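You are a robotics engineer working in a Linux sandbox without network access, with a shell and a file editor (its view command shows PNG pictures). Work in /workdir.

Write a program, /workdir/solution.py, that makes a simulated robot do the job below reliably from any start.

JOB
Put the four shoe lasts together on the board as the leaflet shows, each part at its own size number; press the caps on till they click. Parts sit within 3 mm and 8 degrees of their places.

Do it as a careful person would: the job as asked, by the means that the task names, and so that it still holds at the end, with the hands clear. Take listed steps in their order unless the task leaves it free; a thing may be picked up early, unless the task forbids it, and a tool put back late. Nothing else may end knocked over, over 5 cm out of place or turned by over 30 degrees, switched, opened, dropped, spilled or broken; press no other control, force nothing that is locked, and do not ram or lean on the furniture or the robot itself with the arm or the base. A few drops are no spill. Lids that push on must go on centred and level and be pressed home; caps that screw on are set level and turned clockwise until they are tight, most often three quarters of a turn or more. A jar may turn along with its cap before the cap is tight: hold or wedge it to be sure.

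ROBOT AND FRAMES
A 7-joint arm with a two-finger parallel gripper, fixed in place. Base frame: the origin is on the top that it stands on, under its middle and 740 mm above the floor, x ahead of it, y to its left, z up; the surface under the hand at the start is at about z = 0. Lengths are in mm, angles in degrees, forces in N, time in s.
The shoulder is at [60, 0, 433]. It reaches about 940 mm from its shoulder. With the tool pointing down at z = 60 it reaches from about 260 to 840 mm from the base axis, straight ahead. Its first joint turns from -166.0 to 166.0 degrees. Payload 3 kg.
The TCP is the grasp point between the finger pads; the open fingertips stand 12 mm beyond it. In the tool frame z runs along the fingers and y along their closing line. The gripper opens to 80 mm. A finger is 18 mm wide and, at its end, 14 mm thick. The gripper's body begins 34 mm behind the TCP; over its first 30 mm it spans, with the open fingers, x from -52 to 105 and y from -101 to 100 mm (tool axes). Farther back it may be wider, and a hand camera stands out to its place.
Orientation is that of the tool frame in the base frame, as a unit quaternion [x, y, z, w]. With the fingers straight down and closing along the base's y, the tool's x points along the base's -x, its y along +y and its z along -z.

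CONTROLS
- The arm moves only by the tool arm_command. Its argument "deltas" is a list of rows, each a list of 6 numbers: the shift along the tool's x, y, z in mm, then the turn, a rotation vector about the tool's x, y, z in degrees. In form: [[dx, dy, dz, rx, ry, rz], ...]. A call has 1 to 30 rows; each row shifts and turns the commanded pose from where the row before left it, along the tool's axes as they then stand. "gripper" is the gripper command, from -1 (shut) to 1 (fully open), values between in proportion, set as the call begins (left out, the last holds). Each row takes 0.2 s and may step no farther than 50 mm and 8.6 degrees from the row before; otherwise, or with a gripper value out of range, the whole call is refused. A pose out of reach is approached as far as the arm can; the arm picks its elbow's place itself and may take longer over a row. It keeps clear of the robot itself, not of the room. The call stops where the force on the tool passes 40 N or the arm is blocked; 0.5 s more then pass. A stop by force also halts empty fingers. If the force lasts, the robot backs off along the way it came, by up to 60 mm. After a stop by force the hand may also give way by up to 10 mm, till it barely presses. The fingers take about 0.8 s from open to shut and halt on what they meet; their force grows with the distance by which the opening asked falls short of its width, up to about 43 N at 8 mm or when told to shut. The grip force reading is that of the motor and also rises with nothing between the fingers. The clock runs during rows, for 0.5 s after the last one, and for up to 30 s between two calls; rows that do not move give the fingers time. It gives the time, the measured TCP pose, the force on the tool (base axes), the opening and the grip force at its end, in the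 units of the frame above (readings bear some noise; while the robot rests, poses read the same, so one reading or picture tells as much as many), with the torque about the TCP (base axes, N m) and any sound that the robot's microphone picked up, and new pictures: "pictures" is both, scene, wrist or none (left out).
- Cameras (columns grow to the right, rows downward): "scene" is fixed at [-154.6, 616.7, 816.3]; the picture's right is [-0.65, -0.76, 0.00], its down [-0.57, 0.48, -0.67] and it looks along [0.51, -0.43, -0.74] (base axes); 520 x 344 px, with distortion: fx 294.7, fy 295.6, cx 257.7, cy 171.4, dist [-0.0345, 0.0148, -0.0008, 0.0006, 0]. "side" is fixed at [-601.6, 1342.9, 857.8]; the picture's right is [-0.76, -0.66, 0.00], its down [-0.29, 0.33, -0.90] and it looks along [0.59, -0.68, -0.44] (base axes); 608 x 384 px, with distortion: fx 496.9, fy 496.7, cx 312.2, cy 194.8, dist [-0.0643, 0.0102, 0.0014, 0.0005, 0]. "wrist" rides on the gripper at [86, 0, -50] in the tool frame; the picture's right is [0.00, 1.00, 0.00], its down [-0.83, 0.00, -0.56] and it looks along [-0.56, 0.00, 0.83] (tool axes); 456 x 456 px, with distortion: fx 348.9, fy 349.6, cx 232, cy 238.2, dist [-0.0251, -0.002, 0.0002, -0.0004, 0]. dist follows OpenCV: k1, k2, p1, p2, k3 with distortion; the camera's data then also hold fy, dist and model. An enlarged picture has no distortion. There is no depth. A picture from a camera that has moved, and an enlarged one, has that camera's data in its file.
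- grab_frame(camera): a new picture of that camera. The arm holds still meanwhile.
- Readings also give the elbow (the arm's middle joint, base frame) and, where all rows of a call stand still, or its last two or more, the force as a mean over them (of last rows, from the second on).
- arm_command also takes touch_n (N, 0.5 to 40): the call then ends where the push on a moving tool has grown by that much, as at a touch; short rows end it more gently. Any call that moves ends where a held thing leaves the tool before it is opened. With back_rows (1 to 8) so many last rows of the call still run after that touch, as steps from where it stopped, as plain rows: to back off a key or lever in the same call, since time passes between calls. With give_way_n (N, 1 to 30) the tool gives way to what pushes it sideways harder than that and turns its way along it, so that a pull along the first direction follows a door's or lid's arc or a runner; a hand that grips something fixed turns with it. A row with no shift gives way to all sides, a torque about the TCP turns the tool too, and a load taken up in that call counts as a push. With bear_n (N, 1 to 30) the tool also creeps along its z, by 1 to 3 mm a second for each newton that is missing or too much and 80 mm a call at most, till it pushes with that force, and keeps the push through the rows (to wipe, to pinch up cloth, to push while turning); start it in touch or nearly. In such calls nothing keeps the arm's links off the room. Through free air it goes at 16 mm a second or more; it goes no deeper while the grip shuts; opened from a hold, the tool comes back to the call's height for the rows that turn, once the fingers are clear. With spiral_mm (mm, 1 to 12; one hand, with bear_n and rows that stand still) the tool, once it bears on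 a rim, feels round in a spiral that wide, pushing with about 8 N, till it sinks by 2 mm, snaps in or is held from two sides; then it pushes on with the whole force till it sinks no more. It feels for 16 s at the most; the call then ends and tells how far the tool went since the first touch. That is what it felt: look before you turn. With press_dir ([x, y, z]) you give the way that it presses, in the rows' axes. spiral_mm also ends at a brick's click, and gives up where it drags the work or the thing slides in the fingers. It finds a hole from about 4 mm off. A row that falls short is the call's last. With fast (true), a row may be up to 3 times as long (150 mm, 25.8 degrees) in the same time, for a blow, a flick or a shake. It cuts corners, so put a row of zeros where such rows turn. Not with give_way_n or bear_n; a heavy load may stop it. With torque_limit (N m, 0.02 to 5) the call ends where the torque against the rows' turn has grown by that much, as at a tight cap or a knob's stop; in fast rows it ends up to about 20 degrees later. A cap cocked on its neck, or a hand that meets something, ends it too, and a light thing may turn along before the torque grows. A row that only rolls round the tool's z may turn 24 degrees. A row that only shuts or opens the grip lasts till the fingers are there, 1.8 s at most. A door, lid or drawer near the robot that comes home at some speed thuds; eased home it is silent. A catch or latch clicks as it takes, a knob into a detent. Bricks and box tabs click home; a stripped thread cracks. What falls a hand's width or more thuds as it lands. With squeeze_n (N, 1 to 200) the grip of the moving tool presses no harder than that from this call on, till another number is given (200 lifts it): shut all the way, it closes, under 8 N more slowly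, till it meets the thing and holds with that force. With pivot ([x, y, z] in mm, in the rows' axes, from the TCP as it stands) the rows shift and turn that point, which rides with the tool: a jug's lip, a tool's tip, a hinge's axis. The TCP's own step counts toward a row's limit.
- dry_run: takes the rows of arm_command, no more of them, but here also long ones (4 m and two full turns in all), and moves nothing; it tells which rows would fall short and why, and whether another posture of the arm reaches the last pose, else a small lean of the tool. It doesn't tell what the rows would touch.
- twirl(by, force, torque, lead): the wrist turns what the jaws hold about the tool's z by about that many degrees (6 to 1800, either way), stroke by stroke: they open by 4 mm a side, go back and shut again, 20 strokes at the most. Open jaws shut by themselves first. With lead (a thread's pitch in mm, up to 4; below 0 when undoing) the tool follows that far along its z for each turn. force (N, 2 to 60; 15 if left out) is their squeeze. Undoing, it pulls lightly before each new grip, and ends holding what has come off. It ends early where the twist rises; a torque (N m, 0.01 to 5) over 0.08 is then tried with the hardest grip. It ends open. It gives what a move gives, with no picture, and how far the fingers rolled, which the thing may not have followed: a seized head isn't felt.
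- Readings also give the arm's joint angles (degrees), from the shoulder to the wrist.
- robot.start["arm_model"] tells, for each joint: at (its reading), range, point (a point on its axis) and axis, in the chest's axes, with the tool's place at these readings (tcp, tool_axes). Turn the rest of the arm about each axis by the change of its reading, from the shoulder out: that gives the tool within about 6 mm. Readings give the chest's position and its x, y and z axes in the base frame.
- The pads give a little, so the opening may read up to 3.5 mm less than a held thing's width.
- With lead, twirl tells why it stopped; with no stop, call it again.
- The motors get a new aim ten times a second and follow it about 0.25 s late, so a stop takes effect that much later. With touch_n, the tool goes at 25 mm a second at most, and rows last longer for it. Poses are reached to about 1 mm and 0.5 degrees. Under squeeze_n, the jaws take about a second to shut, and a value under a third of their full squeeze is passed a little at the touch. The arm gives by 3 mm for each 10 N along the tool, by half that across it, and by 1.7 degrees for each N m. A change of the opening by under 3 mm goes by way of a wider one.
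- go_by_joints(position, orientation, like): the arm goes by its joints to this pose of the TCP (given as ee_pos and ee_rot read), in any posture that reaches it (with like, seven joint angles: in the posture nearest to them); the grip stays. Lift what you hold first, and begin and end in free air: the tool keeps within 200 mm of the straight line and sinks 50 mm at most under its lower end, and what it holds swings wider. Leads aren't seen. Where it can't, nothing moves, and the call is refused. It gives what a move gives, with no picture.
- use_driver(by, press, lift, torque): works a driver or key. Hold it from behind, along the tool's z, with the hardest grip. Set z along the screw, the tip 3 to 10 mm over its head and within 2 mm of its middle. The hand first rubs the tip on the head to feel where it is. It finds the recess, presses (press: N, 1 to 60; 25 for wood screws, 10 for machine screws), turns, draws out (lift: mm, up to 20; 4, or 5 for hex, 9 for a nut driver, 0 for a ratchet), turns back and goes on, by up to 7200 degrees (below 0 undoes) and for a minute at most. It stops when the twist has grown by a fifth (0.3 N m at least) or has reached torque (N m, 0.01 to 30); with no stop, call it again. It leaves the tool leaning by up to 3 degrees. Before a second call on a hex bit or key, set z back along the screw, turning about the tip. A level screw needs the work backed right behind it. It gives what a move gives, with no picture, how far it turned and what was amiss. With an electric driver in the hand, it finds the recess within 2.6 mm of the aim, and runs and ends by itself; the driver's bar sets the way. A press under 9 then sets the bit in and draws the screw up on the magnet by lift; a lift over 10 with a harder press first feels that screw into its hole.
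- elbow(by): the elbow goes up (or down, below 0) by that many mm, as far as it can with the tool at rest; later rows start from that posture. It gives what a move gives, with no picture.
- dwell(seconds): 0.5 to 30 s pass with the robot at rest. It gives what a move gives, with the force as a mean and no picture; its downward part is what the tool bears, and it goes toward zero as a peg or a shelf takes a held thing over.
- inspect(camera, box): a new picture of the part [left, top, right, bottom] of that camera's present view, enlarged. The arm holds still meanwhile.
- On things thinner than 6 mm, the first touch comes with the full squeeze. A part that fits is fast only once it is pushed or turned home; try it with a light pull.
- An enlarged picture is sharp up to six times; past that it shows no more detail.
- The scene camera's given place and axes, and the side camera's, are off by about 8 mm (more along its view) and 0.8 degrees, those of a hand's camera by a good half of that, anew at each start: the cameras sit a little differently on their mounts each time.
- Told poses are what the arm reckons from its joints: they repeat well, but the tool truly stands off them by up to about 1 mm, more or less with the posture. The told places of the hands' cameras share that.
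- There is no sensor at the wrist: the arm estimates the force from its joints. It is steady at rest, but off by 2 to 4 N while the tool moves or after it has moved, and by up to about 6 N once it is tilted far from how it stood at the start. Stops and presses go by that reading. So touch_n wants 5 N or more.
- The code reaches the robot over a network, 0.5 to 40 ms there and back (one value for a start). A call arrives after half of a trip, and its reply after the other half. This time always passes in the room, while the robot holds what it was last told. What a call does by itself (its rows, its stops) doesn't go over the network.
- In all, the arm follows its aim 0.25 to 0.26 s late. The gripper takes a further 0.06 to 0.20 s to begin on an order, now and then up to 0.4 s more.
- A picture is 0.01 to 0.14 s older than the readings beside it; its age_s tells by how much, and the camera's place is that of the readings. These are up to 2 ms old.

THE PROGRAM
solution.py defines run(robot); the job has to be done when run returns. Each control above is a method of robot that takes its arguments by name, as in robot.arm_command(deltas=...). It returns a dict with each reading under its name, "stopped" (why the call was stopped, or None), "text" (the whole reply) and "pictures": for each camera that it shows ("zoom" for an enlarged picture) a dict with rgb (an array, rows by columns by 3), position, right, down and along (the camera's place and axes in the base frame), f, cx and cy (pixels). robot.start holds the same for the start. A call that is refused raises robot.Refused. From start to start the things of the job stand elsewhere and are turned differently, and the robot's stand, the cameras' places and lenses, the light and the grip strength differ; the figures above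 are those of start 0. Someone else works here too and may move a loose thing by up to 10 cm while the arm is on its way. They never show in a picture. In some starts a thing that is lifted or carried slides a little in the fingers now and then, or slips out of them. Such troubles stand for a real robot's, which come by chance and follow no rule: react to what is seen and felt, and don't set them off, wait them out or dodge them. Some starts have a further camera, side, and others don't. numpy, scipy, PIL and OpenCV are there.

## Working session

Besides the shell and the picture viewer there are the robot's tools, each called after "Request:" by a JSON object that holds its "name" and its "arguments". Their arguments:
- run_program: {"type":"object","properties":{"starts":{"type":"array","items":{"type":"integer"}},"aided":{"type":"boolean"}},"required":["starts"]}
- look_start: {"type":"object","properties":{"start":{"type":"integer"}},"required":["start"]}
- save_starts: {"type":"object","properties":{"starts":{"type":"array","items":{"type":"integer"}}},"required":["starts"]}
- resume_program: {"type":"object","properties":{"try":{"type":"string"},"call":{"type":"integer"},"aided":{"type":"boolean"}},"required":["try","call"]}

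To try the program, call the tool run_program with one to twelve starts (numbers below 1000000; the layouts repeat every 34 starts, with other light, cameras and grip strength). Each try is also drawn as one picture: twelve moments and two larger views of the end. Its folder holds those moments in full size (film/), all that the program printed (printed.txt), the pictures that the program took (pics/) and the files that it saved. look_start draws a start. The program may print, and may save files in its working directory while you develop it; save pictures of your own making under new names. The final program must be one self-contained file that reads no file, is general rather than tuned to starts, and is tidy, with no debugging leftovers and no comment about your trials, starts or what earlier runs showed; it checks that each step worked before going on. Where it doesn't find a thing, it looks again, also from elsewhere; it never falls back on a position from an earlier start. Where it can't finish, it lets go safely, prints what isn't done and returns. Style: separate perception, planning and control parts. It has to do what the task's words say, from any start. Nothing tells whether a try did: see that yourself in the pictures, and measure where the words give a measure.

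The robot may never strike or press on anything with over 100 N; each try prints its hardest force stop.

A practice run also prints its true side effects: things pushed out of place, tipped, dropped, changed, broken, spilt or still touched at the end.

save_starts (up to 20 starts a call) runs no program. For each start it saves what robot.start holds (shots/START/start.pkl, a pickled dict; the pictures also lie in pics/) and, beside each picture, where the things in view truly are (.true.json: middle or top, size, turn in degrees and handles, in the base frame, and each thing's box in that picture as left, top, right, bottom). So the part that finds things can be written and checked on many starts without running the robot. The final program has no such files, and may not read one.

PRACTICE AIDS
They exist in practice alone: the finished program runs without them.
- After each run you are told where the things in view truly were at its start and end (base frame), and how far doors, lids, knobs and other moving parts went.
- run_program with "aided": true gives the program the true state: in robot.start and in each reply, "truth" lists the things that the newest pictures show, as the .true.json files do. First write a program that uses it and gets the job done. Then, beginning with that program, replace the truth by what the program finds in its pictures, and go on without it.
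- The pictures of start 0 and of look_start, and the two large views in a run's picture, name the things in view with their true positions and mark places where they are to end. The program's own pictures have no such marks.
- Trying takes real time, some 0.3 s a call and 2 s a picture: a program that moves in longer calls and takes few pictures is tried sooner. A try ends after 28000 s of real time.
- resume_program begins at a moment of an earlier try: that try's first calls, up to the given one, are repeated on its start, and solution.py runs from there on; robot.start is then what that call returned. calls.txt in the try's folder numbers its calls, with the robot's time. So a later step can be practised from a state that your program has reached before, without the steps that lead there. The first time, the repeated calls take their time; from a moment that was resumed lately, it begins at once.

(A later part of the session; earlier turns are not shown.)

View /workdir/pics/a.png

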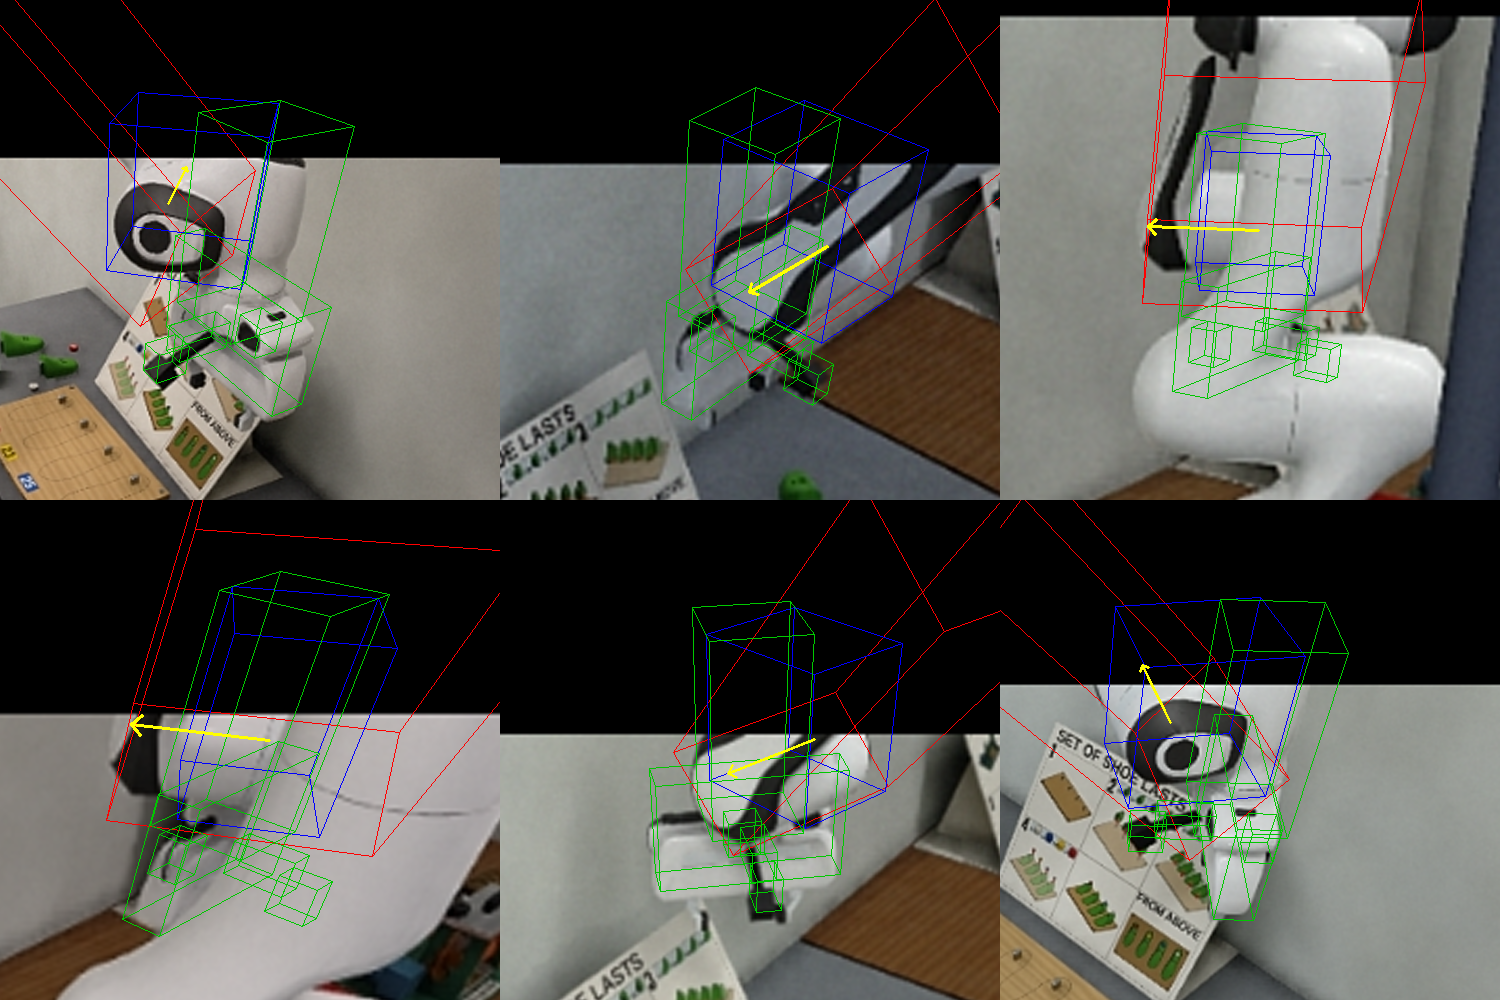

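```bash
cd /workdir && wc -l dev/m*.py && cat dev/m0_head.py
```

```text
  313 dev/m0_head.py
  643 dev/m1_perc.py
  380 dev/m2_plan.py
  451 dev/m3_ctrl.py
   34 dev/m4_dev.py
   12 dev/mont.py
 1833 total
"""Put four shoe lasts together on their board: heels on the pegs, foreparts down the dovetails, caps on the pins.

The file has four parts: geometry, perception, planning and control.
Lengths are in mm, angles in degrees, and poses are 4 x 4 matrices in the base frame unless named otherwise.
"""
import heapq
import itertools
from dataclasses import dataclass, field
from functools import lru_cache

import cv2
import numpy as np
from scipy import ndimage
from scipy.interpolate import PchipInterpolator
from scipy.optimize import least_squares, linear_sum_assignment
from scipy.spatial import ConvexHull, KDTree
from scipy.spatial.transform import Rotation

# ======================================================================================================================
# Geometry
#
# The frame of a last lies in its sole, in the middle of the joint, with x toward the toe. The board's frame is that of
# a last in the middle of the board. The frame of a cap lies in the middle of its open end.
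# ======================================================================================================================

HEEL, FOREPART, CAP, SEAT = "heel", "forepart", "cap", "seat"
SIZES = (21, 23, 25, 27)
LANE_Y = {21: -138.0, 23: -46.0, 25: 46.0, 27: 138.0}
BOARD_TOP = 14.0
BOARD_BOX = np.array([[-87.0, -189.0, -BOARD_TOP], [147.0, 189.0, 0.0]])
PEG_BOX = np.array([[-8.0, -4.0, 0.0], [8.0, 4.0, 20.0]])
LABEL_BOX = np.array([[115.0, -25.0, 0.0], [142.0, 25.0, 0.0]])
BOLT_BOX, BOLTS = np.array([[-6.0, -6.0, 0.0], [6.0, 6.0, 4.0]]), [(x, y) for x in (-75, 135) for y in (-177, 177)]
TENON_BOX = np.array([[-9.0, -7.0, 4.0], [0.0, 7.0, 42.0]])
SLOT_BOX = np.array([[-9.5, -8.0, -1.0], [0.5, 8.0, 65.0]])
CAP_RADIUS, CAP_HEIGHT, SEAT_RADIUS, PIN_HEIGHT = 10.0, 11.0, 7.0, 5.0
PIN_BOX = np.array([[-SEAT_RADIUS, -SEAT_RADIUS, -3.0], [SEAT_RADIUS, SEAT_RADIUS, PIN_HEIGHT]])
LEAFLET_WIDTH, LEAFLET_HEIGHT, LEAFLET_LEAN, LEAFLET_DEPTH = 420.0, 265.0, 150.0, 193.0
SHOULDER = np.array([60.0, 0.0, 433.0])
UPPER_ARM, FOREARM, ELBOW_OFFSET, WRIST_OFFSET, HAND_LENGTH = 316.0, 384.0, 82.5, 88.0, 207.0
JOINT_RANGE = np.array([[-164, 164], [-99, 99], [-164, 164], [6, 174], [-164, 164], [-33, 179], [-209, 119]], float)
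STAND_BOX = np.array([[-200.0, -135.0, 70.0], [140.0, 215.0, 100.0]])
POST_BOX = np.array([[-190.0, 145.0, 100.0], [-140.0, 195.0, 800.0]])
TRUNK_BOX = np.array([[0.0, -60.0, 100.0], [120.0, 60.0, 480.0]])

# The profile of the smallest last from heel (0) to toe (1). Each section is the upper half of a superellipse.
JOINT = 0.4
PROFILE = np.array([
    # along, width, middle, top, sole, exponent
    [0.00, 0.100, 0.00, 31.3, 0.00, 2.60],
    [0.01, 0.243, 0.00, 40.7, 0.00, 2.60],
    [0.03, 0.421, 0.00, 48.1, 0.00, 2.60],
    [0.06, 0.559, 0.00, 52.8, 0.00, 2.60],
    [0.10, 0.654, 0.00, 54.6, 0.00, 2.60],
    [0.15, 0.722, 0.00, 54.9, 0.00, 2.60],
    [0.20, 0.752, 0.00, 54.6, 0.00, 2.60],
    [0.25, 0.766, 0.00, 54.3, 0.00, 2.62],
    [0.30, 0.774, 0.00, 53.6, 0.00, 2.66],
    [0.35, 0.782, 0.00, 52.5, 0.00, 2.75],
    [0.40, 0.797, 0.00, 51.0, 0.00, 2.87],
    [0.45, 0.829, 0.00, 47.5, 0.00, 3.00],
    [0.50, 0.871, 0.00, 41.6, 0.00, 3.12],
    [0.55, 0.914, -0.07, 36.4, 0.00, 3.20],
    [0.60, 0.949, -0.30, 32.1, 0.00, 3.20],
    [0.65, 0.979, -0.66, 28.1, 0.00, 3.20],
    [0.70, 0.991, -1.10, 25.1, 0.00, 3.20],
    [0.75, 0.978, -1.75, 22.7, 0.00, 3.20],
    [0.80, 0.939, -2.50, 20.9, 0.00, 3.20],
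    [0.85, 0.877, -3.38, 19.5, 0.20, 3.20],
    [0.90, 0.762, -4.30, 18.1, 1.56, 3.20],
    [0.94, 0.616, -5.28, 16.5, 3.62, 3.20],
    [0.97, 0.454, -6.10, 14.7, 5.19, 3.20],
    [0.99, 0.266, -6.60, 11.5, 6.38, 3.20],
    [1.00, 0.100, -6.80, 9.0, 8.00, 3.20]])


def pose(position=(0.0, 0.0, 0.0), rotation=None):
    matrix = np.eye(4)
    matrix[:3, 3] = position
    if rotation is not None:
        matrix[:3, :3] = rotation
    return matrix


def shift(x=0.0, y=0.0, z=0.0):
    return pose((x, y, z))


def turn(x=0.0, y=0.0, z=0.0):
    """The pose that turns by this rotation vector."""
    return pose(rotation=Rotation.from_rotvec([x, y, z], degrees=True).as_matrix())


def inverse(frame):
    return pose(-frame[:3, :3].T @ frame[:3, 3], frame[:3, :3].T)


def carry(frame, points):
    """Points given in a frame, as seen from outside it."""
    return np.asarray(points, float) @ frame[:3, :3].T + frame[:3, 3]


def difference(first, second):
    """Shift and rotation vector that lead from the first pose to the second, in the first one's axes."""
    step = inverse(first) @ second
    return np.r_[step[:3, 3], Rotation.from_matrix(step[:3, :3]).as_rotvec(degrees=True)]


def stepped(frame, step):
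    return frame @ shift(*step[:3]) @ turn(*step[3:])


def heading(vector):
    return np.degrees(np.arctan2(vector[1], vector[0]))


def tilt_of(frame):
    return np.degrees(np.arccos(np.clip(frame[2, 2], -1, 1)))


def levelling(down):
    """The shortest turn that brings this direction straight down."""
    axis = np.cross(down, [0, 0, -1.0])
    return turn(*unit(axis + [1e-9, 0, 0]) * np.degrees(np.arctan2(np.linalg.norm(axis), -down[2])))


def wrapped(angle):
    return (angle + 180.0) % 360.0 - 180.0


def unit(vectors):
    return vectors / (np.linalg.norm(vectors, axis=-1, keepdims=True) + 1e-12)


def circle(count):
    angle = np.linspace(0, 2 * np.pi, count, endpoint=False)
    return np.c_[np.cos(angle), np.sin(angle), 0 * angle]


def corners(box):
    return np.array(list(itertools.product(*np.transpose(box))))


def box_points(box, spacing):
    counts = np.ceil(np.ptp(box, axis=0) / spacing).astype(int) + 1
    return np.array(list(itertools.product(*(np.linspace(*ends, n) for ends, n in zip(box.T, counts)))))


def box_distance(points, box):
    """Signed distance of points from a box that is given by its lowest and highest corner."""
    outside = np.maximum(box[0] - points, points - box[1])
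    return np.linalg.norm(np.maximum(outside, 0.0), axis=-1) + np.minimum(outside.max(axis=-1), 0.0)


def last_length(size):
    return size * 20.0 / 3.0


def last_width(size):
    return 50.1 + 1.5 * (size - 21)


def joint_height(size):
    return 51.0 + 1.45 * (size - 21)


def peg_x(size):
    return -0.24 * last_length(size)


def seat_on_heel(size):
    """The disc on which the cap sits."""
    return shift(peg_x(size), 0, 55.4 + 1.5 * (size - 21))


def last_profile(size, along):
    """x, half width, middle line, top, sole and the section's exponent at these shares of a last's length."""
    width, middle, top, sole, exponent = PchipInterpolator(PROFILE[:, 0], PROFILE[:, 1:])(along).T
    rise = joint_height(size) / joint_height(21)
    return (along - JOINT) * last_length(size), width * last_width(size) / 2, middle, top * rise, sole * rise, exponent


class Shape:
    """A body lofted through convex rings, with boxes where fittings hide its surface."""

    def __init__(self, rings, fittings=()):
        self.rings, self.fittings = rings, fittings
        self.points = np.vstack([rings[::2, ::3].reshape(-1, 3), rings[-1, ::3]] + [corners(box) for box in fittings])
        self.box = np.array([self.points.min(axis=0), self.points.max(axis=0)])
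        self.centre = (rings.min(axis=(0, 1)) + rings.max(axis=(0, 1))) / 2
        ends = np.broadcast_to(rings[[0, -1]].mean(axis=1, keepdims=True), (2,) + rings.shape[1:])
        lids = [ends + share * (rings[[0, -1]] - ends) for share in (0.2, 0.5, 0.8)]
        self.skin = np.vstack([np.concatenate([rings] + lids).reshape(-1, 3)] + [corners(box) for box in fittings])
        hull = ConvexHull(np.concatenate([rings[:-1:2], rings[-1:]])[:, ::2].reshape(-1, 3))
        wedges = hull.points[hull.simplices] - self.centre
        self.hull = hull.points[hull.vertices]
        self.mass = self.centre + np.average(wedges.sum(axis=1) / 4, axis=0, weights=np.abs(np.linalg.det(wedges)))
        grid = np.concatenate([ends[:1], rings, ends[1:]])
        beside = np.roll(grid, -1, axis=1)
        faces = unit(np.cross(beside[:-1] - grid[1:], beside[1:] - grid[:-1]))
        self.edges = np.concatenate([(grid + beside)[1:-1], (grid[:-1] + grid[1:])[1:-1]]).reshape(-1, 3) / 2
        self.one_side = np.concatenate([faces[:-1], faces[1:-1]]).reshape(-1, 3)
        self.other_side = np.concatenate([faces[1:], np.roll(faces, 1, axis=1)[1:-1]]).reshape(-1, 3)

    def contour(self, eye):
        """Points where the surface turns away from the eye, and its normals there."""
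        rays = self.edges - eye
        one, other = (rays * self.one_side).sum(1), (rays * self.other_side).sum(1)
        found = one * other < 0
        share = (one[found] / (one - other)[found])[:, None]
        return self.edges[found], unit((1 - share) * self.one_side[found] + share * self.other_side[found])


@lru_cache(maxsize=None)
def shape_of(kind, size):
    if kind in (CAP, SEAT):
        radius, levels = (CAP_RADIUS, np.linspace(0, CAP_HEIGHT, 7)) if kind == CAP else (SEAT_RADIUS, (-1.0, 0.0))
        return Shape(np.array([radius * circle(48) + [0, 0, z] for z in levels]))
    if kind == HEEL:
        along = np.r_[0, 0.005, 0.01, 0.02, 0.03, 0.045, np.linspace(0.06, JOINT, 18)]
        fittings = (carry(seat_on_heel(size), PIN_BOX),)
    else:
        along = np.r_[np.linspace(JOINT, 0.94, 28), 0.955, 0.97, 0.98, 0.99, 0.995, 1]
        fittings = (TENON_BOX,)
    x, half, middle, top, sole, exponent = (column[:, None] for column in last_profile(size, along))
    angle = np.linspace(0, np.pi, 41)
    radius = (np.abs(np.cos(angle)) ** exponent + np.abs(np.sin(angle)) ** exponent) ** (-1 / exponent)
    across = np.hstack([radius * np.cos(angle), np.linspace(-1, 1, 18)[1:-1] + 0 * x])
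    up = np.hstack([radius * np.sin(angle), np.zeros(16) + 0 * x])
    return Shape(np.stack([x + 0 * up, middle + half * across, sole + (top - sole) * up], axis=-1), fittings)


@dataclass(eq=False)
class Thing:
    """A part or a cap. Its pose is None while it is missing; one that is upset may have toppled."""
    kind: str
    size: int
    pose: np.ndarray = None
    last_seen: np.ndarray = None
    upset: bool = False
    placed: bool = False
    failures: float = 0.0
    tried: list = field(default_factory=list)

    @property
    def shape(self):
        return shape_of(self.kind, self.size)

    @property
    def centre(self):
        return carry(self.pose, self.shape.centre)

    @property
    def upright(self):
        return tilt_of(self.pose) < 7

    def lose(self, upset, near=None):
        self.last_seen = self.centre if near is None else near
        self.pose, self.upset, self.placed = None, upset, False

    def __str__(self):
        return f"{self.kind} {self.size}"


def finger_boxes(opening):
    """The two fingers in the tool frame: for each the tip and the shank."""
    half = opening / 2
    left = [np.array([[-9.0, half, -8.0], [9.0, half + 14, 12.0]]),
            np.array([[-10.5, half, -34.0], [10.5, half + 25, -8.0]])]
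    return left + [np.sort(box * [1, -1, 1], axis=0) for box in left]


def arm_frames(joints):
    """Poses of the forearm's end, of the link that bears the hand, and of the tool."""
    q1, q2, q3, q4, q5, q6, q7 = joints
    elbow = shift(*SHOULDER) @ turn(z=q1) @ turn(y=q2) @ turn(z=q3) @ shift(ELBOW_OFFSET, 0, UPPER_ARM) @ turn(y=q4)
    forearm = elbow @ shift(-ELBOW_OFFSET, 0, FOREARM) @ turn(z=q5)
    wrist = forearm @ turn(y=q6) @ shift(-WRIST_OFFSET, 0, HAND_LENGTH)
    return forearm, wrist, wrist @ turn(z=q7)


def tool_of(joints):
    return arm_frames(joints)[-1]


def angle_about(axis, first, second):
    return np.arctan2((np.cross(first, second) * axis).sum(axis=-1), (first * second).sum(axis=-1))


def postures(tool):
    """Joint angles that give this pose: two rows for each angle of the last joint, with NaN where there are none."""
    q7 = np.tile(np.radians(np.arange(*JOINT_RANGE[6], 1.5)), 2)[:, None]
    branch = np.repeat([1, -1], len(q7) // 2)[:, None]
    along, inward = tool[:3, 2], np.cos(q7) * tool[:3, 0] - np.sin(q7) * tool[:3, 1]
    reach = tool[:3, 3] - HAND_LENGTH * along + WRIST_OFFSET * inward - SHOULDER
    upper, lower = np.hypot(UPPER_ARM, ELBOW_OFFSET), np.hypot(FOREARM, ELBOW_OFFSET)
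    with np.errstate(invalid="ignore"):
        q4 = np.arccos(((reach ** 2).sum(axis=1, keepdims=True) - upper ** 2 - lower ** 2) / (2 * upper * lower))
        q4 += np.arctan2(ELBOW_OFFSET, UPPER_ARM) + np.arctan2(ELBOW_OFFSET, FOREARM)
        ahead = UPPER_ARM * np.cos(q4) + ELBOW_OFFSET * np.sin(q4) + FOREARM
        aside = ELBOW_OFFSET * (np.cos(q4) - 1) - UPPER_ARM * np.sin(q4)
        down, out = reach @ along[:, None], -(reach * inward).sum(axis=1, keepdims=True)
        q6 = np.arctan2(out, down) - branch * np.arccos(ahead / np.hypot(out, down))
    forearm = np.cos(q6) * along - np.sin(q6) * inward
    normal = (reach - ahead * forearm) / aside
    hinge, upper_arm = np.cross(forearm, normal), np.cos(q4) * forearm - np.sin(q4) * normal
    forward = np.sign(np.cross(upper_arm, hinge)[:, 2])
    q1 = np.arctan2(forward * upper_arm[:, 1], forward * upper_arm[:, 0])
    q2 = forward * np.arccos(np.clip(upper_arm[:, 2], -1, 1))
    q3 = angle_about(upper_arm, np.c_[-np.sin(q1), np.cos(q1), 0 * q1], hinge)
    q5 = angle_about(forearm, hinge, np.cross(along, inward))
    middle = JOINT_RANGE.mean(axis=1)
    return middle + wrapped(np.degrees(np.c_[q1, q2, q3, q4, q5, q6, q7]) - middle)
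```

```bash
cd /workdir && cat dev/m2_plan.py
```

```text
# ======================================================================================================================
# Planning
#
# A grasp is the tool's pose in the frame of the thing. A way is a list of tool poses with straight moves between them.
# A posture is the seven joint angles.
# ======================================================================================================================

OPEN, FINGERTIP = 80.0, 12.0
STAND_OFF = 100.0
TWIST_MIDDLE = -JOINT_RANGE[6].mean()
HAND_BOXES = [np.array(box, float) for box in (
    [[-21, -101, -150], [21, 101, -34]],    # palm, with the handle and the cable behind it
    [[-52, -18, -82], [-21, 18, -43]],      # block on the palm
    [[72, -13, -85], [110, 13, -50]],       # camera
    [[21, -13, -99], [82, 13, -68]],        # its stalk
    [[-48, -48, -290], [48, 48, -100]])]    # flange
FOREARM_BOX = np.array([[-55.0, -110.0, -265.0], [55.0, 110.0, 53.0]])
WRIST_BOX = np.array([[0.0, -56.0, -290.0], [136.0, 56.0, -155.0]])


def pointing_down(yaw, pitch=0.0):
    """The tool with its camera looking toward yaw; with pitch above 0 the fingertips lead that way too."""
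    return turn(z=yaw) @ turn(y=180.0 - pitch)


def yaw_of(tool):
    return heading(tool[:3, 1]) - 90.0


def bearing_of(tool):
    return heading(tool[:3, 3] - SHOULDER)


def twist_of(tool, near):
    """How far the wrist is wound: the tool's yaw against its bearing from the shoulder."""
    return near + wrapped(yaw_of(tool) - bearing_of(tool) - near)


def around_shoulder(bearing, radius, height=0.0):
    """A pose at this distance from the first joint's axis, with its x pointing away from it."""
    return shift(*SHOULDER[:2], height) @ turn(z=bearing) @ shift(x=radius)


def line(start, goal, count):
    """The poses of a straight move, without its start."""
    step = difference(start, goal)
    return [stepped(start, step * share) for share in np.linspace(0, 1, count + 1)[1:]]


class Obstacles:
    """All that the arm and its load must keep clear of, as points with a margin each."""

    def __init__(self, scene, without=(), margin=3.0):
        sheet = leaflet_points(np.linspace(-0.5, 0.5, 43)[:, None], np.linspace(0, 1, 41)).reshape(-1, 3)
        strut = box_points(np.array([[-LEAFLET_DEPTH, -20.0, 0.0], [-LEAFLET_LEAN + 30, 20.0, 200.0]]), 20)
        foot = box_points(np.array([[-LEAFLET_DEPTH, -LEAFLET_WIDTH / 2, 0.0], [0.0, LEAFLET_WIDTH / 2, 0.0]]), 15)
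        groups = [(carry(scene.leaflet, np.vstack([sheet, strut, foot])), margin + 5), (box_points(STAND_BOX, 15), 7.0),
                  (box_points(POST_BOX, 25), 20.0), (box_points(TRUNK_BOX, 24), 5.0)]
        groups += [(carry(peg, corners(PEG_BOX)), margin) for peg in scene.pegs()]
        groups += [(carry(thing.pose, thing.shape.points), margin) for thing in scene.known() if thing not in without]
        self.points = np.vstack([points for points, _ in groups])
        self.margins = np.concatenate([np.full(len(points), room) for points, room in groups])
        self.to_board, self.to_wall, self.wall_margin = inverse(scene.board), inverse(scene.wall), margin + 3
        self.tree = KDTree(self.points)

    def _gap(self, frame, box):
        near = self.tree.query_ball_point(carry(frame, box.mean(axis=0)), np.linalg.norm(box[1] - box[0]) / 2 + 30)
        distances = box_distance(carry(inverse(frame), self.points[near]), box) - self.margins[near]
        outline = carry(frame, corners(box))
        return min(distances.min(initial=10.0), carry(self.to_wall, outline)[:, 0].min() - self.wall_margin,
                   outline[:, 2].min() - 1.0, box_distance(carry(self.to_board, outline), BOARD_BOX).min() - 1.0)

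    def hand_room(self, tool, opening):
        """The least room (mm) beyond the margins that the hand has."""
        return min(self._gap(tool, box) for box in finger_boxes(opening) + HAND_BOXES)

    def wrist_room(self, joints):
        return min(map(self._gap, arm_frames(joints), (FOREARM_BOX, WRIST_BOX)))

    def room(self, tool, opening, load=None, joints=None):
        """The same for hand, wrist and load, which is a held thing's pose in the tool frame and its box."""
        joints = easiest_posture([tool])[1] if joints is None else joints
        if joints is None:
            return -np.inf
        load_room = self._gap(tool @ load[0], load[1]) if load else np.inf
        return min(self.hand_room(tool, opening), self.wrist_room(joints), load_room)


def strain(joints):
    """How awkward a posture is, by its swung elbow, its wound wrist and the joints near their ends."""
    margin = np.minimum(joints - JOINT_RANGE[:, 0], JOINT_RANGE[:, 1] - joints)
    cost = (joints[..., 2] / 60) ** 2 + (joints[..., 4] / 100) ** 2 + ((np.maximum(0, 10 - margin) / 6) ** 2).sum(-1)
    return np.where((margin > 1.5).all(axis=-1), cost, np.inf)


def easiest_posture(way):
    """The least strain with which the arm can follow a way, and the posture at its end (None if it can't)."""
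    options = np.array([postures(tool) for tool in way])
    cost = strain(options).max(axis=0)
    return cost.min(), options[-1, cost.argmin()] if np.isfinite(cost.min()) else None


def swings(start, goal, twists):
    """Ways round the shoulder from start to goal, the most direct one first. twists: the wrist's at both ends."""
    first, last = (np.array([bearing_of(tool), np.linalg.norm((tool[:3, 3] - SHOULDER)[:2]), tool[2, 3], twist, share])
                   for tool, twist, share in zip((start, goal), twists, (0, 1)))
    leans = [turn(z=-yaw_of(tool)) @ pose(rotation=tool[:3, :3]) for tool in (start, goal)]
    lean = difference(*leans)
    for height, radii in itertools.product((0, 170, 230, 310, 390), ((0, 900), (330, 900), (330, 500), (330, 380))):
        ends = [np.r_[end[0], np.clip(end[1], *radii), max(end[2], height), end[3:]] for end in (first, last)]
        way = []
        for one, other in itertools.pairwise([first, *ends, last]):
            span = other - one
            length = np.linalg.norm([np.radians(span[0]) * max(one[1], other[1]), span[1], span[2]])
            angle = np.hypot(span[0] + span[3], np.linalg.norm(lean[3:]) * span[4])
            count = int(np.ceil(max(length / 44, angle / 8) - 1e-6))
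            way += [around_shoulder(*station[:3]) @ turn(z=station[3]) @ stepped(leans[0], lean * station[4])
                    for station in np.linspace(one, other, count + 1)[1:]]
        yield way or [goal]


def free_swings(joints, goal, obstacles, opening, load=None):
    """A few swings from a posture to a pose that are within reach and have room all the way."""
    start = tool_of(joints)
    twist = twist_of(start, -joints[4] - joints[6])
    needed = min(0.0, obstacles.room(start, opening, load, joints), obstacles.room(goal, opening, load)) - 1.0
    windings = sorted(twist_of(goal, TWIST_MIDDLE) + np.array([-360, 0, 360]), key=lambda end: abs(end - TWIST_MIDDLE))
    for end in (end for end in windings if abs(end - TWIST_MIDDLE) < 200):
        yield from itertools.islice((way for way in swings(start, goal, (twist, end))
                                     if all(obstacles.room(tool, opening, load) >= needed for tool in way)), 2)


def cut_up(start, goal, step):
    """The postures from one to another, without the first, so close that no joint turns by more than the step."""
    return np.linspace(start, goal, int(np.ceil(np.abs(goal - start).max() / step)) + 1)[1:]


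def relaxed_postures(joints, obstacles, opening, load=None):
    """Easy postures nearby to which the arm can go by its joints with room all the way."""
    start = tool_of(joints)
    twist = np.clip(twist_of(start, -joints[4] - joints[6]), -100, 190)
    needed = min(0.0, obstacles.room(start, opening, load, joints)) - 1.0
    for radius, height in ((np.linalg.norm((start[:3, 3] - SHOULDER)[:2]), 170), (370, 190), (360, 280), (380, 420)):
        tool = around_shoulder(bearing_of(start), np.clip(radius, 360, 600), max(height, start[2, 3]))
        _, goal = easiest_posture([tool @ pointing_down(twist)])
        if goal is not None and all(obstacles.room(tool_of(between), opening, load, between) >= needed
                                    for between in cut_up(joints, goal, 4)):
            yield goal


@dataclass
class Grasp:
    """With aside, the hand comes down off centre along its closing line and the near finger draws the thing in."""
    tool: np.ndarray
    opening: float
    width: float
    cost: float
    aside: float = 0.0

    def at(self, frame):
        """The tool pose for taking a thing that has this pose."""
        return frame @ self.tool @ shift(y=self.aside)


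def pinch(position, yaw, pitch):
    """The tool whose fingertips meet at this position."""
    return shift(*position) @ pointing_down(yaw, pitch) @ shift(z=-FINGERTIP)


def cap_grasps():
    for yaw, pitch in itertools.product(range(0, 360, 10), (0, -15, 15, -30, 30)):
        slant = np.sin(np.radians(pitch))
        tool = pinch((0, 0, 2.2 + (9 - 7 * abs(slant)) * abs(slant)), yaw, pitch) @ shift(x=-7 * slant)
        yield Grasp(tool, 40.0, 2 * CAP_RADIUS, abs(pitch) / 10)


def part_grasps(kind, size):
    """Grasps across the part, best low down and near its centre of mass, with the camera facing the joint."""
    length, height = last_length(size), joint_height(size)
    if kind == HEEL:
        spots = [(-0.19 * length, height - below, cost) for below, cost in ((32, 0), (27, 0.7), (21, 1.6))]
        spots.append((-13.0, height - 26, 2))
        stances = list(itertools.product((180, 0), (0, -15, 15, -30, 30)))
    else:
        spots = [(0.135 * length, height / 2 - 11.2, 0), (0.135 * length, height / 3 + 2, 2)]
        stances = [(0, pitch) for pitch in (0, -15, 15, -30)]
    for (x, z, cost), (yaw, pitch), room in itertools.product(spots, stances, (18.0, 9.0)):
        _, half, _, top, _, exponent = last_profile(size, JOINT + (x + np.array([0.0, 9.0])) / length)
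        width = 2 * (half * (1 - (z / top) ** exponent) ** (1 / exponent)).max()
        yield Grasp(pinch((x, 0, z), yaw, pitch), min(OPEN, 2 * half.max() + room), width,
                    cost + abs(pitch) / 10 + 2 * (yaw != stances[0][0]) + (room < 18))


@lru_cache(maxsize=None)
def fitting_grasps(kind, size):
    """The grasps on an upright thing with which it can be assembled."""
    return list(cap_grasps() if kind == CAP else part_grasps(kind, size))


def pinch_lines(kind, size):
    """Lines along which the fingers can close on a thing: a point and a direction in its frame, and a cost."""
    if kind == CAP:
        return [((0, 0, CAP_HEIGHT / 2), direction, 0) for direction in circle(36)[:18]]
    length = last_length(size)
    if kind == HEEL:
        points = [((-0.19 * length, 0, 0.38 * joint_height(size)), 0)]
        turns = [(0, 0, 0), (0, 90, 0.5), (10, 0, 2), (20, 0, 3), (0, 20, 4)]
    else:
        points = [((0.2 * length, -1, 12), 0), ((0.1 * length, 0, 14), 2), ((0.33 * length, -1, 8), 2.5)]
        turns = [(0, 0, 0), (90, 0, 1.5), (10, 0, 1), (20, 0, 1.5), (40, 0, 2.5), (0, 18, 4), (0, 35, 6)]
    turns += [(-roll, -yaw, cost) for roll, yaw, cost in turns if (roll + yaw) % 90]
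    return [(point, turn(x=roll, z=yaw)[:3, 1], aside + askew) for point, aside in points for roll, yaw, askew in turns]


def hand_corners(opening):
    return np.vstack([corners(box) for box in finger_boxes(opening) + HAND_BOXES])


def deepest_grasp(thing, aim, ground, room):
    """The grasp nearest to a tool pose that the ground and the thing's own bulk allow; None if it is too shallow."""
    skin = carry(inverse(aim) @ thing.pose, thing.shape.skin)
    grasps = []
    for x in (0.0, -3.5, 3.5, -7.0, 7.0):
        between, beneath = (skin[np.abs(skin[:, 0] - x) < half] for half in (10.5, 24.0))
        near = between[np.abs(between[:, 2]) < FINGERTIP, 1]
        y = (near.min() + near.max()) / 2
        opening = min(OPEN, 2 * np.abs(between[between[:, 2] < FINGERTIP + 2, 1] - y).max() + room)
        lowest = carry(aim @ shift(x, y), hand_corners(opening))[:, 2].min()
        z = min(0.0, (ground + 1.8 - lowest) / aim[2, 2], beneath[:, 2].min() - HAND_BOXES[0][1, 2] - 2.5)
        if z > (-9.5 if thing.kind == CAP else -22.0) and opening > np.ptp(near) + 6:
            width = np.ptp(between[np.abs(between[:, 2] - z - 2) < 10, 1])
            grasps.append(Grasp(inverse(thing.pose) @ aim @ shift(x, y, z), opening, width, np.hypot(x, z) / 7))
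    return min(grasps, key=lambda grasp: grasp.cost, default=None)


def loose_grasps(thing, ground):
    """Grasps from all sides on a thing in any attitude, which serve for moving it or setting it upright."""
    for point, direction, cost in pinch_lines(thing.kind, thing.size):
        across = thing.pose[:3, :3] @ direction
        if abs(across[2]) > 0.42:
            continue
        for side, pitch, room in itertools.product((1, -1), (0, -15, 15, 27, 35, -30, -43, -54), (20.0, 10.0)):
            aim = pinch(carry(thing.pose, point), heading(side * across) - 90, 0) @ shift(z=FINGERTIP)
            aim = aim @ turn(x=-np.degrees(np.arcsin(side * across[2]))) @ turn(y=-pitch)
            if grasp := deepest_grasp(thing, aim, ground, room):
                grasp.cost += cost + abs(pitch) / 30 + 3 * abs(across[2]) + (room < 20)
                yield grasp
                spare = (OPEN - grasp.opening) / 2
                for aside in (-spare, spare) if room < 20 and spare > 4 else ():
                    yield Grasp(grasp.tool, OPEN, grasp.width, grasp.cost + 2, aside)


@lru_cache(maxsize=None)
def hand_leans():
    """Directions in the tool frame that can be made to point down."""
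    return np.array([(turn(y=pitch) @ turn(x=roll))[:3, 2] for pitch in range(-70, 71, 5) for roll in range(-48, 49, 8)])


def landings(shape, in_hand, opening):
    """Costs and poses over the origin in which a held thing can be let go: best upright, or tipping over to that."""
    downs = np.vstack([hand_leans() @ in_hand[:3, :3], [0, 0, -1]])
    lowest, hand = ((points @ downs.T).max(axis=0)
                    for points in (shape.points, carry(inverse(in_hand), hand_corners(opening))))
    drop = np.maximum(0.0, hand + 3.0 - lowest)
    plumb = downs[:, :2] * shape.mass[2] / np.maximum(-downs[:, 2:], 1e-3)
    stays_toppled = np.linalg.norm(plumb / np.ptp(shape.hull[:, :2], axis=0), axis=1) > 0.27
    tilt, lean = np.degrees(np.arccos(np.clip([-downs[:, 2], downs @ in_hand[2, :3]], -1, 1)))
    costs = tilt / 12 + drop / 4 + 8 * stays_toppled + (lean / 45) ** 3
    for best in costs.argsort():
        frame = levelling(downs[best])
        yield costs[best], shift(*-carry(frame, shape.mass)[:2], lowest[best] + drop[best]) @ frame


def backed_off(tool):
    return tool @ shift(z=-STAND_OFF)


def approach(tool):
    """The way straight in to a pose from its stand-off."""
    return [backed_off(tool)] + line(backed_off(tool), tool, 4)


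def approach_cost(tool, opening, obstacles, slack=0.0):
    """The strain of going straight in to a pose; infinite where the hand has no room or the arm does not reach."""
    way = approach(tool)
    if any(obstacles.hand_room(step, opening) < -slack for step in way[::-1]):
        return np.inf
    cost, joints = easiest_posture(way[::2])
    return cost if joints is not None and obstacles.wrist_room(joints) >= 0 else np.inf


def goal_of(scene, thing):
    """Where a thing is to end."""
    if thing.kind == HEEL:
        return scene.lane(thing.size)
    heel = scene.thing(HEEL, thing.size).pose
    if thing.kind == FOREPART:
        return heel @ shift(x=0.8)
    return heel @ seat_on_heel(thing.size)


def goals_for(scene, thing, tool_in_thing):
    """The poses in which a held thing may end: a cap may be turned about its pin to suit the hand."""
    if thing.kind != CAP:
        return [goal_of(scene, thing)]
    return [goal_of(scene, thing) @ turn(z=yaw - yaw_of(tool_in_thing)) for yaw in (180, 0, 135, 225, 90, 270)]


def best_first(options, extra_cost):
    """The options of (cost, option) pairs by their cost plus an extra one, which is only worked out when needed."""
    queue = [(cost, number, False, option) for number, (cost, option) in enumerate(options)]
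    heapq.heapify(queue)
    while queue:
        cost, number, complete, option = heapq.heappop(queue)
        if complete:
            yield option
        elif np.isfinite(cost := cost + extra_cost(option)):
            heapq.heappush(queue, (cost, number, True, option))


def pick_plans(scene, thing, fitting, obstacles=None):
    """Grasps with which the thing can be taken and then assembled (if fitting) or set down; the best one first."""
    obstacles = obstacles or Obstacles(scene, without=[thing])

    def effort(grasp):
        cost = approach_cost(grasp.at(thing.pose), grasp.opening, obstacles) / 3
        if not np.isfinite(cost):
            return cost
        if not fitting:
            return cost + next(landings(thing.shape, inverse(grasp.tool), grasp.width + 20))[0]
        costs = (approach_cost(goal @ grasp.tool, grasp.width + 10, obstacles, slack=1.5)
                 for goal in goals_for(scene, thing, grasp.tool))
        return cost + next(filter(np.isfinite, costs), np.inf) / 3

    if fitting:
        grasps = fitting_grasps(thing.kind, thing.size) if thing.upright else []
    else:
        grasps = loose_grasps(thing, scene.ground(thing.centre))
    return best_first([(grasp.cost + 2.5 * sum(np.allclose(grasp.tool, tool, atol=0.05) for tool in thing.tried), grasp)
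                       for grasp in grasps], effort)


def blockers(scene, thing):
    """The loose neighbours without any one of which the thing could be taken."""
    near = [other for other in scene.known(but=thing)
            if not other.placed and np.linalg.norm(other.centre - thing.centre) < 200]
    return [other for other in near
            if next(pick_plans(scene, thing, False, Obstacles(scene, without=[thing, other])), None)]


def free_spots(scene, thing):
    """Upright poses for a thing on the table, with room all round and handy for the next grasp; near ones first."""
    others = Obstacles(scene, without=[thing]).points[:, :2]
    others = np.vstack([others, carry(scene.board, box_points(BOARD_BOX, 30))[:, :2]])
    table = ConvexHull(scene.table).equations
    spots = []
    for angle, radius in itertools.product(range(-130, 131, 5), range(320, 660, 30)):
        frame = around_shoulder(angle, radius)
        room = np.linalg.norm(others - frame[:2, 3], axis=1).min()
        if room > 85 and (table[:, :2] @ frame[:2, 3] + table[:, 2]).max() < 15:
            spots.append((np.linalg.norm(frame[:3, 3] - thing.centre) + abs(radius - 450) - 6 * min(room, 140), frame))
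    ahead = 180 * (thing.kind == HEEL)
    return [frame @ turn(z=yaw + ahead) @ shift(*-thing.shape.centre[:2])
            for _, frame in sorted(spots, key=lambda spot: spot[0])[:12] for yaw in (120, 90, 180, 0)]


def viewpoints(point, distance, yaws, obstacles):
    """Tool poses from which the camera has a point in the middle of its picture, the handiest first."""
    tools = []
    for yaw, pitch in itertools.product(yaws, (-15, 0, -30)):
        camera = pointing_down(yaw, pitch) @ TOLD_MOUNT
        tool = shift(*(point - distance * camera[:3, 2] - camera[:3, 3])) @ pointing_down(yaw, pitch)
        tools.append((abs(pitch + 10) / 10 + abs(wrapped(yaw - yaws[0])) / 60, tool))

    def effort(tool):
        return easiest_posture([tool])[0] if obstacles.room(tool, OPEN) >= 0 else np.inf

    return best_first(tools, effort)
```

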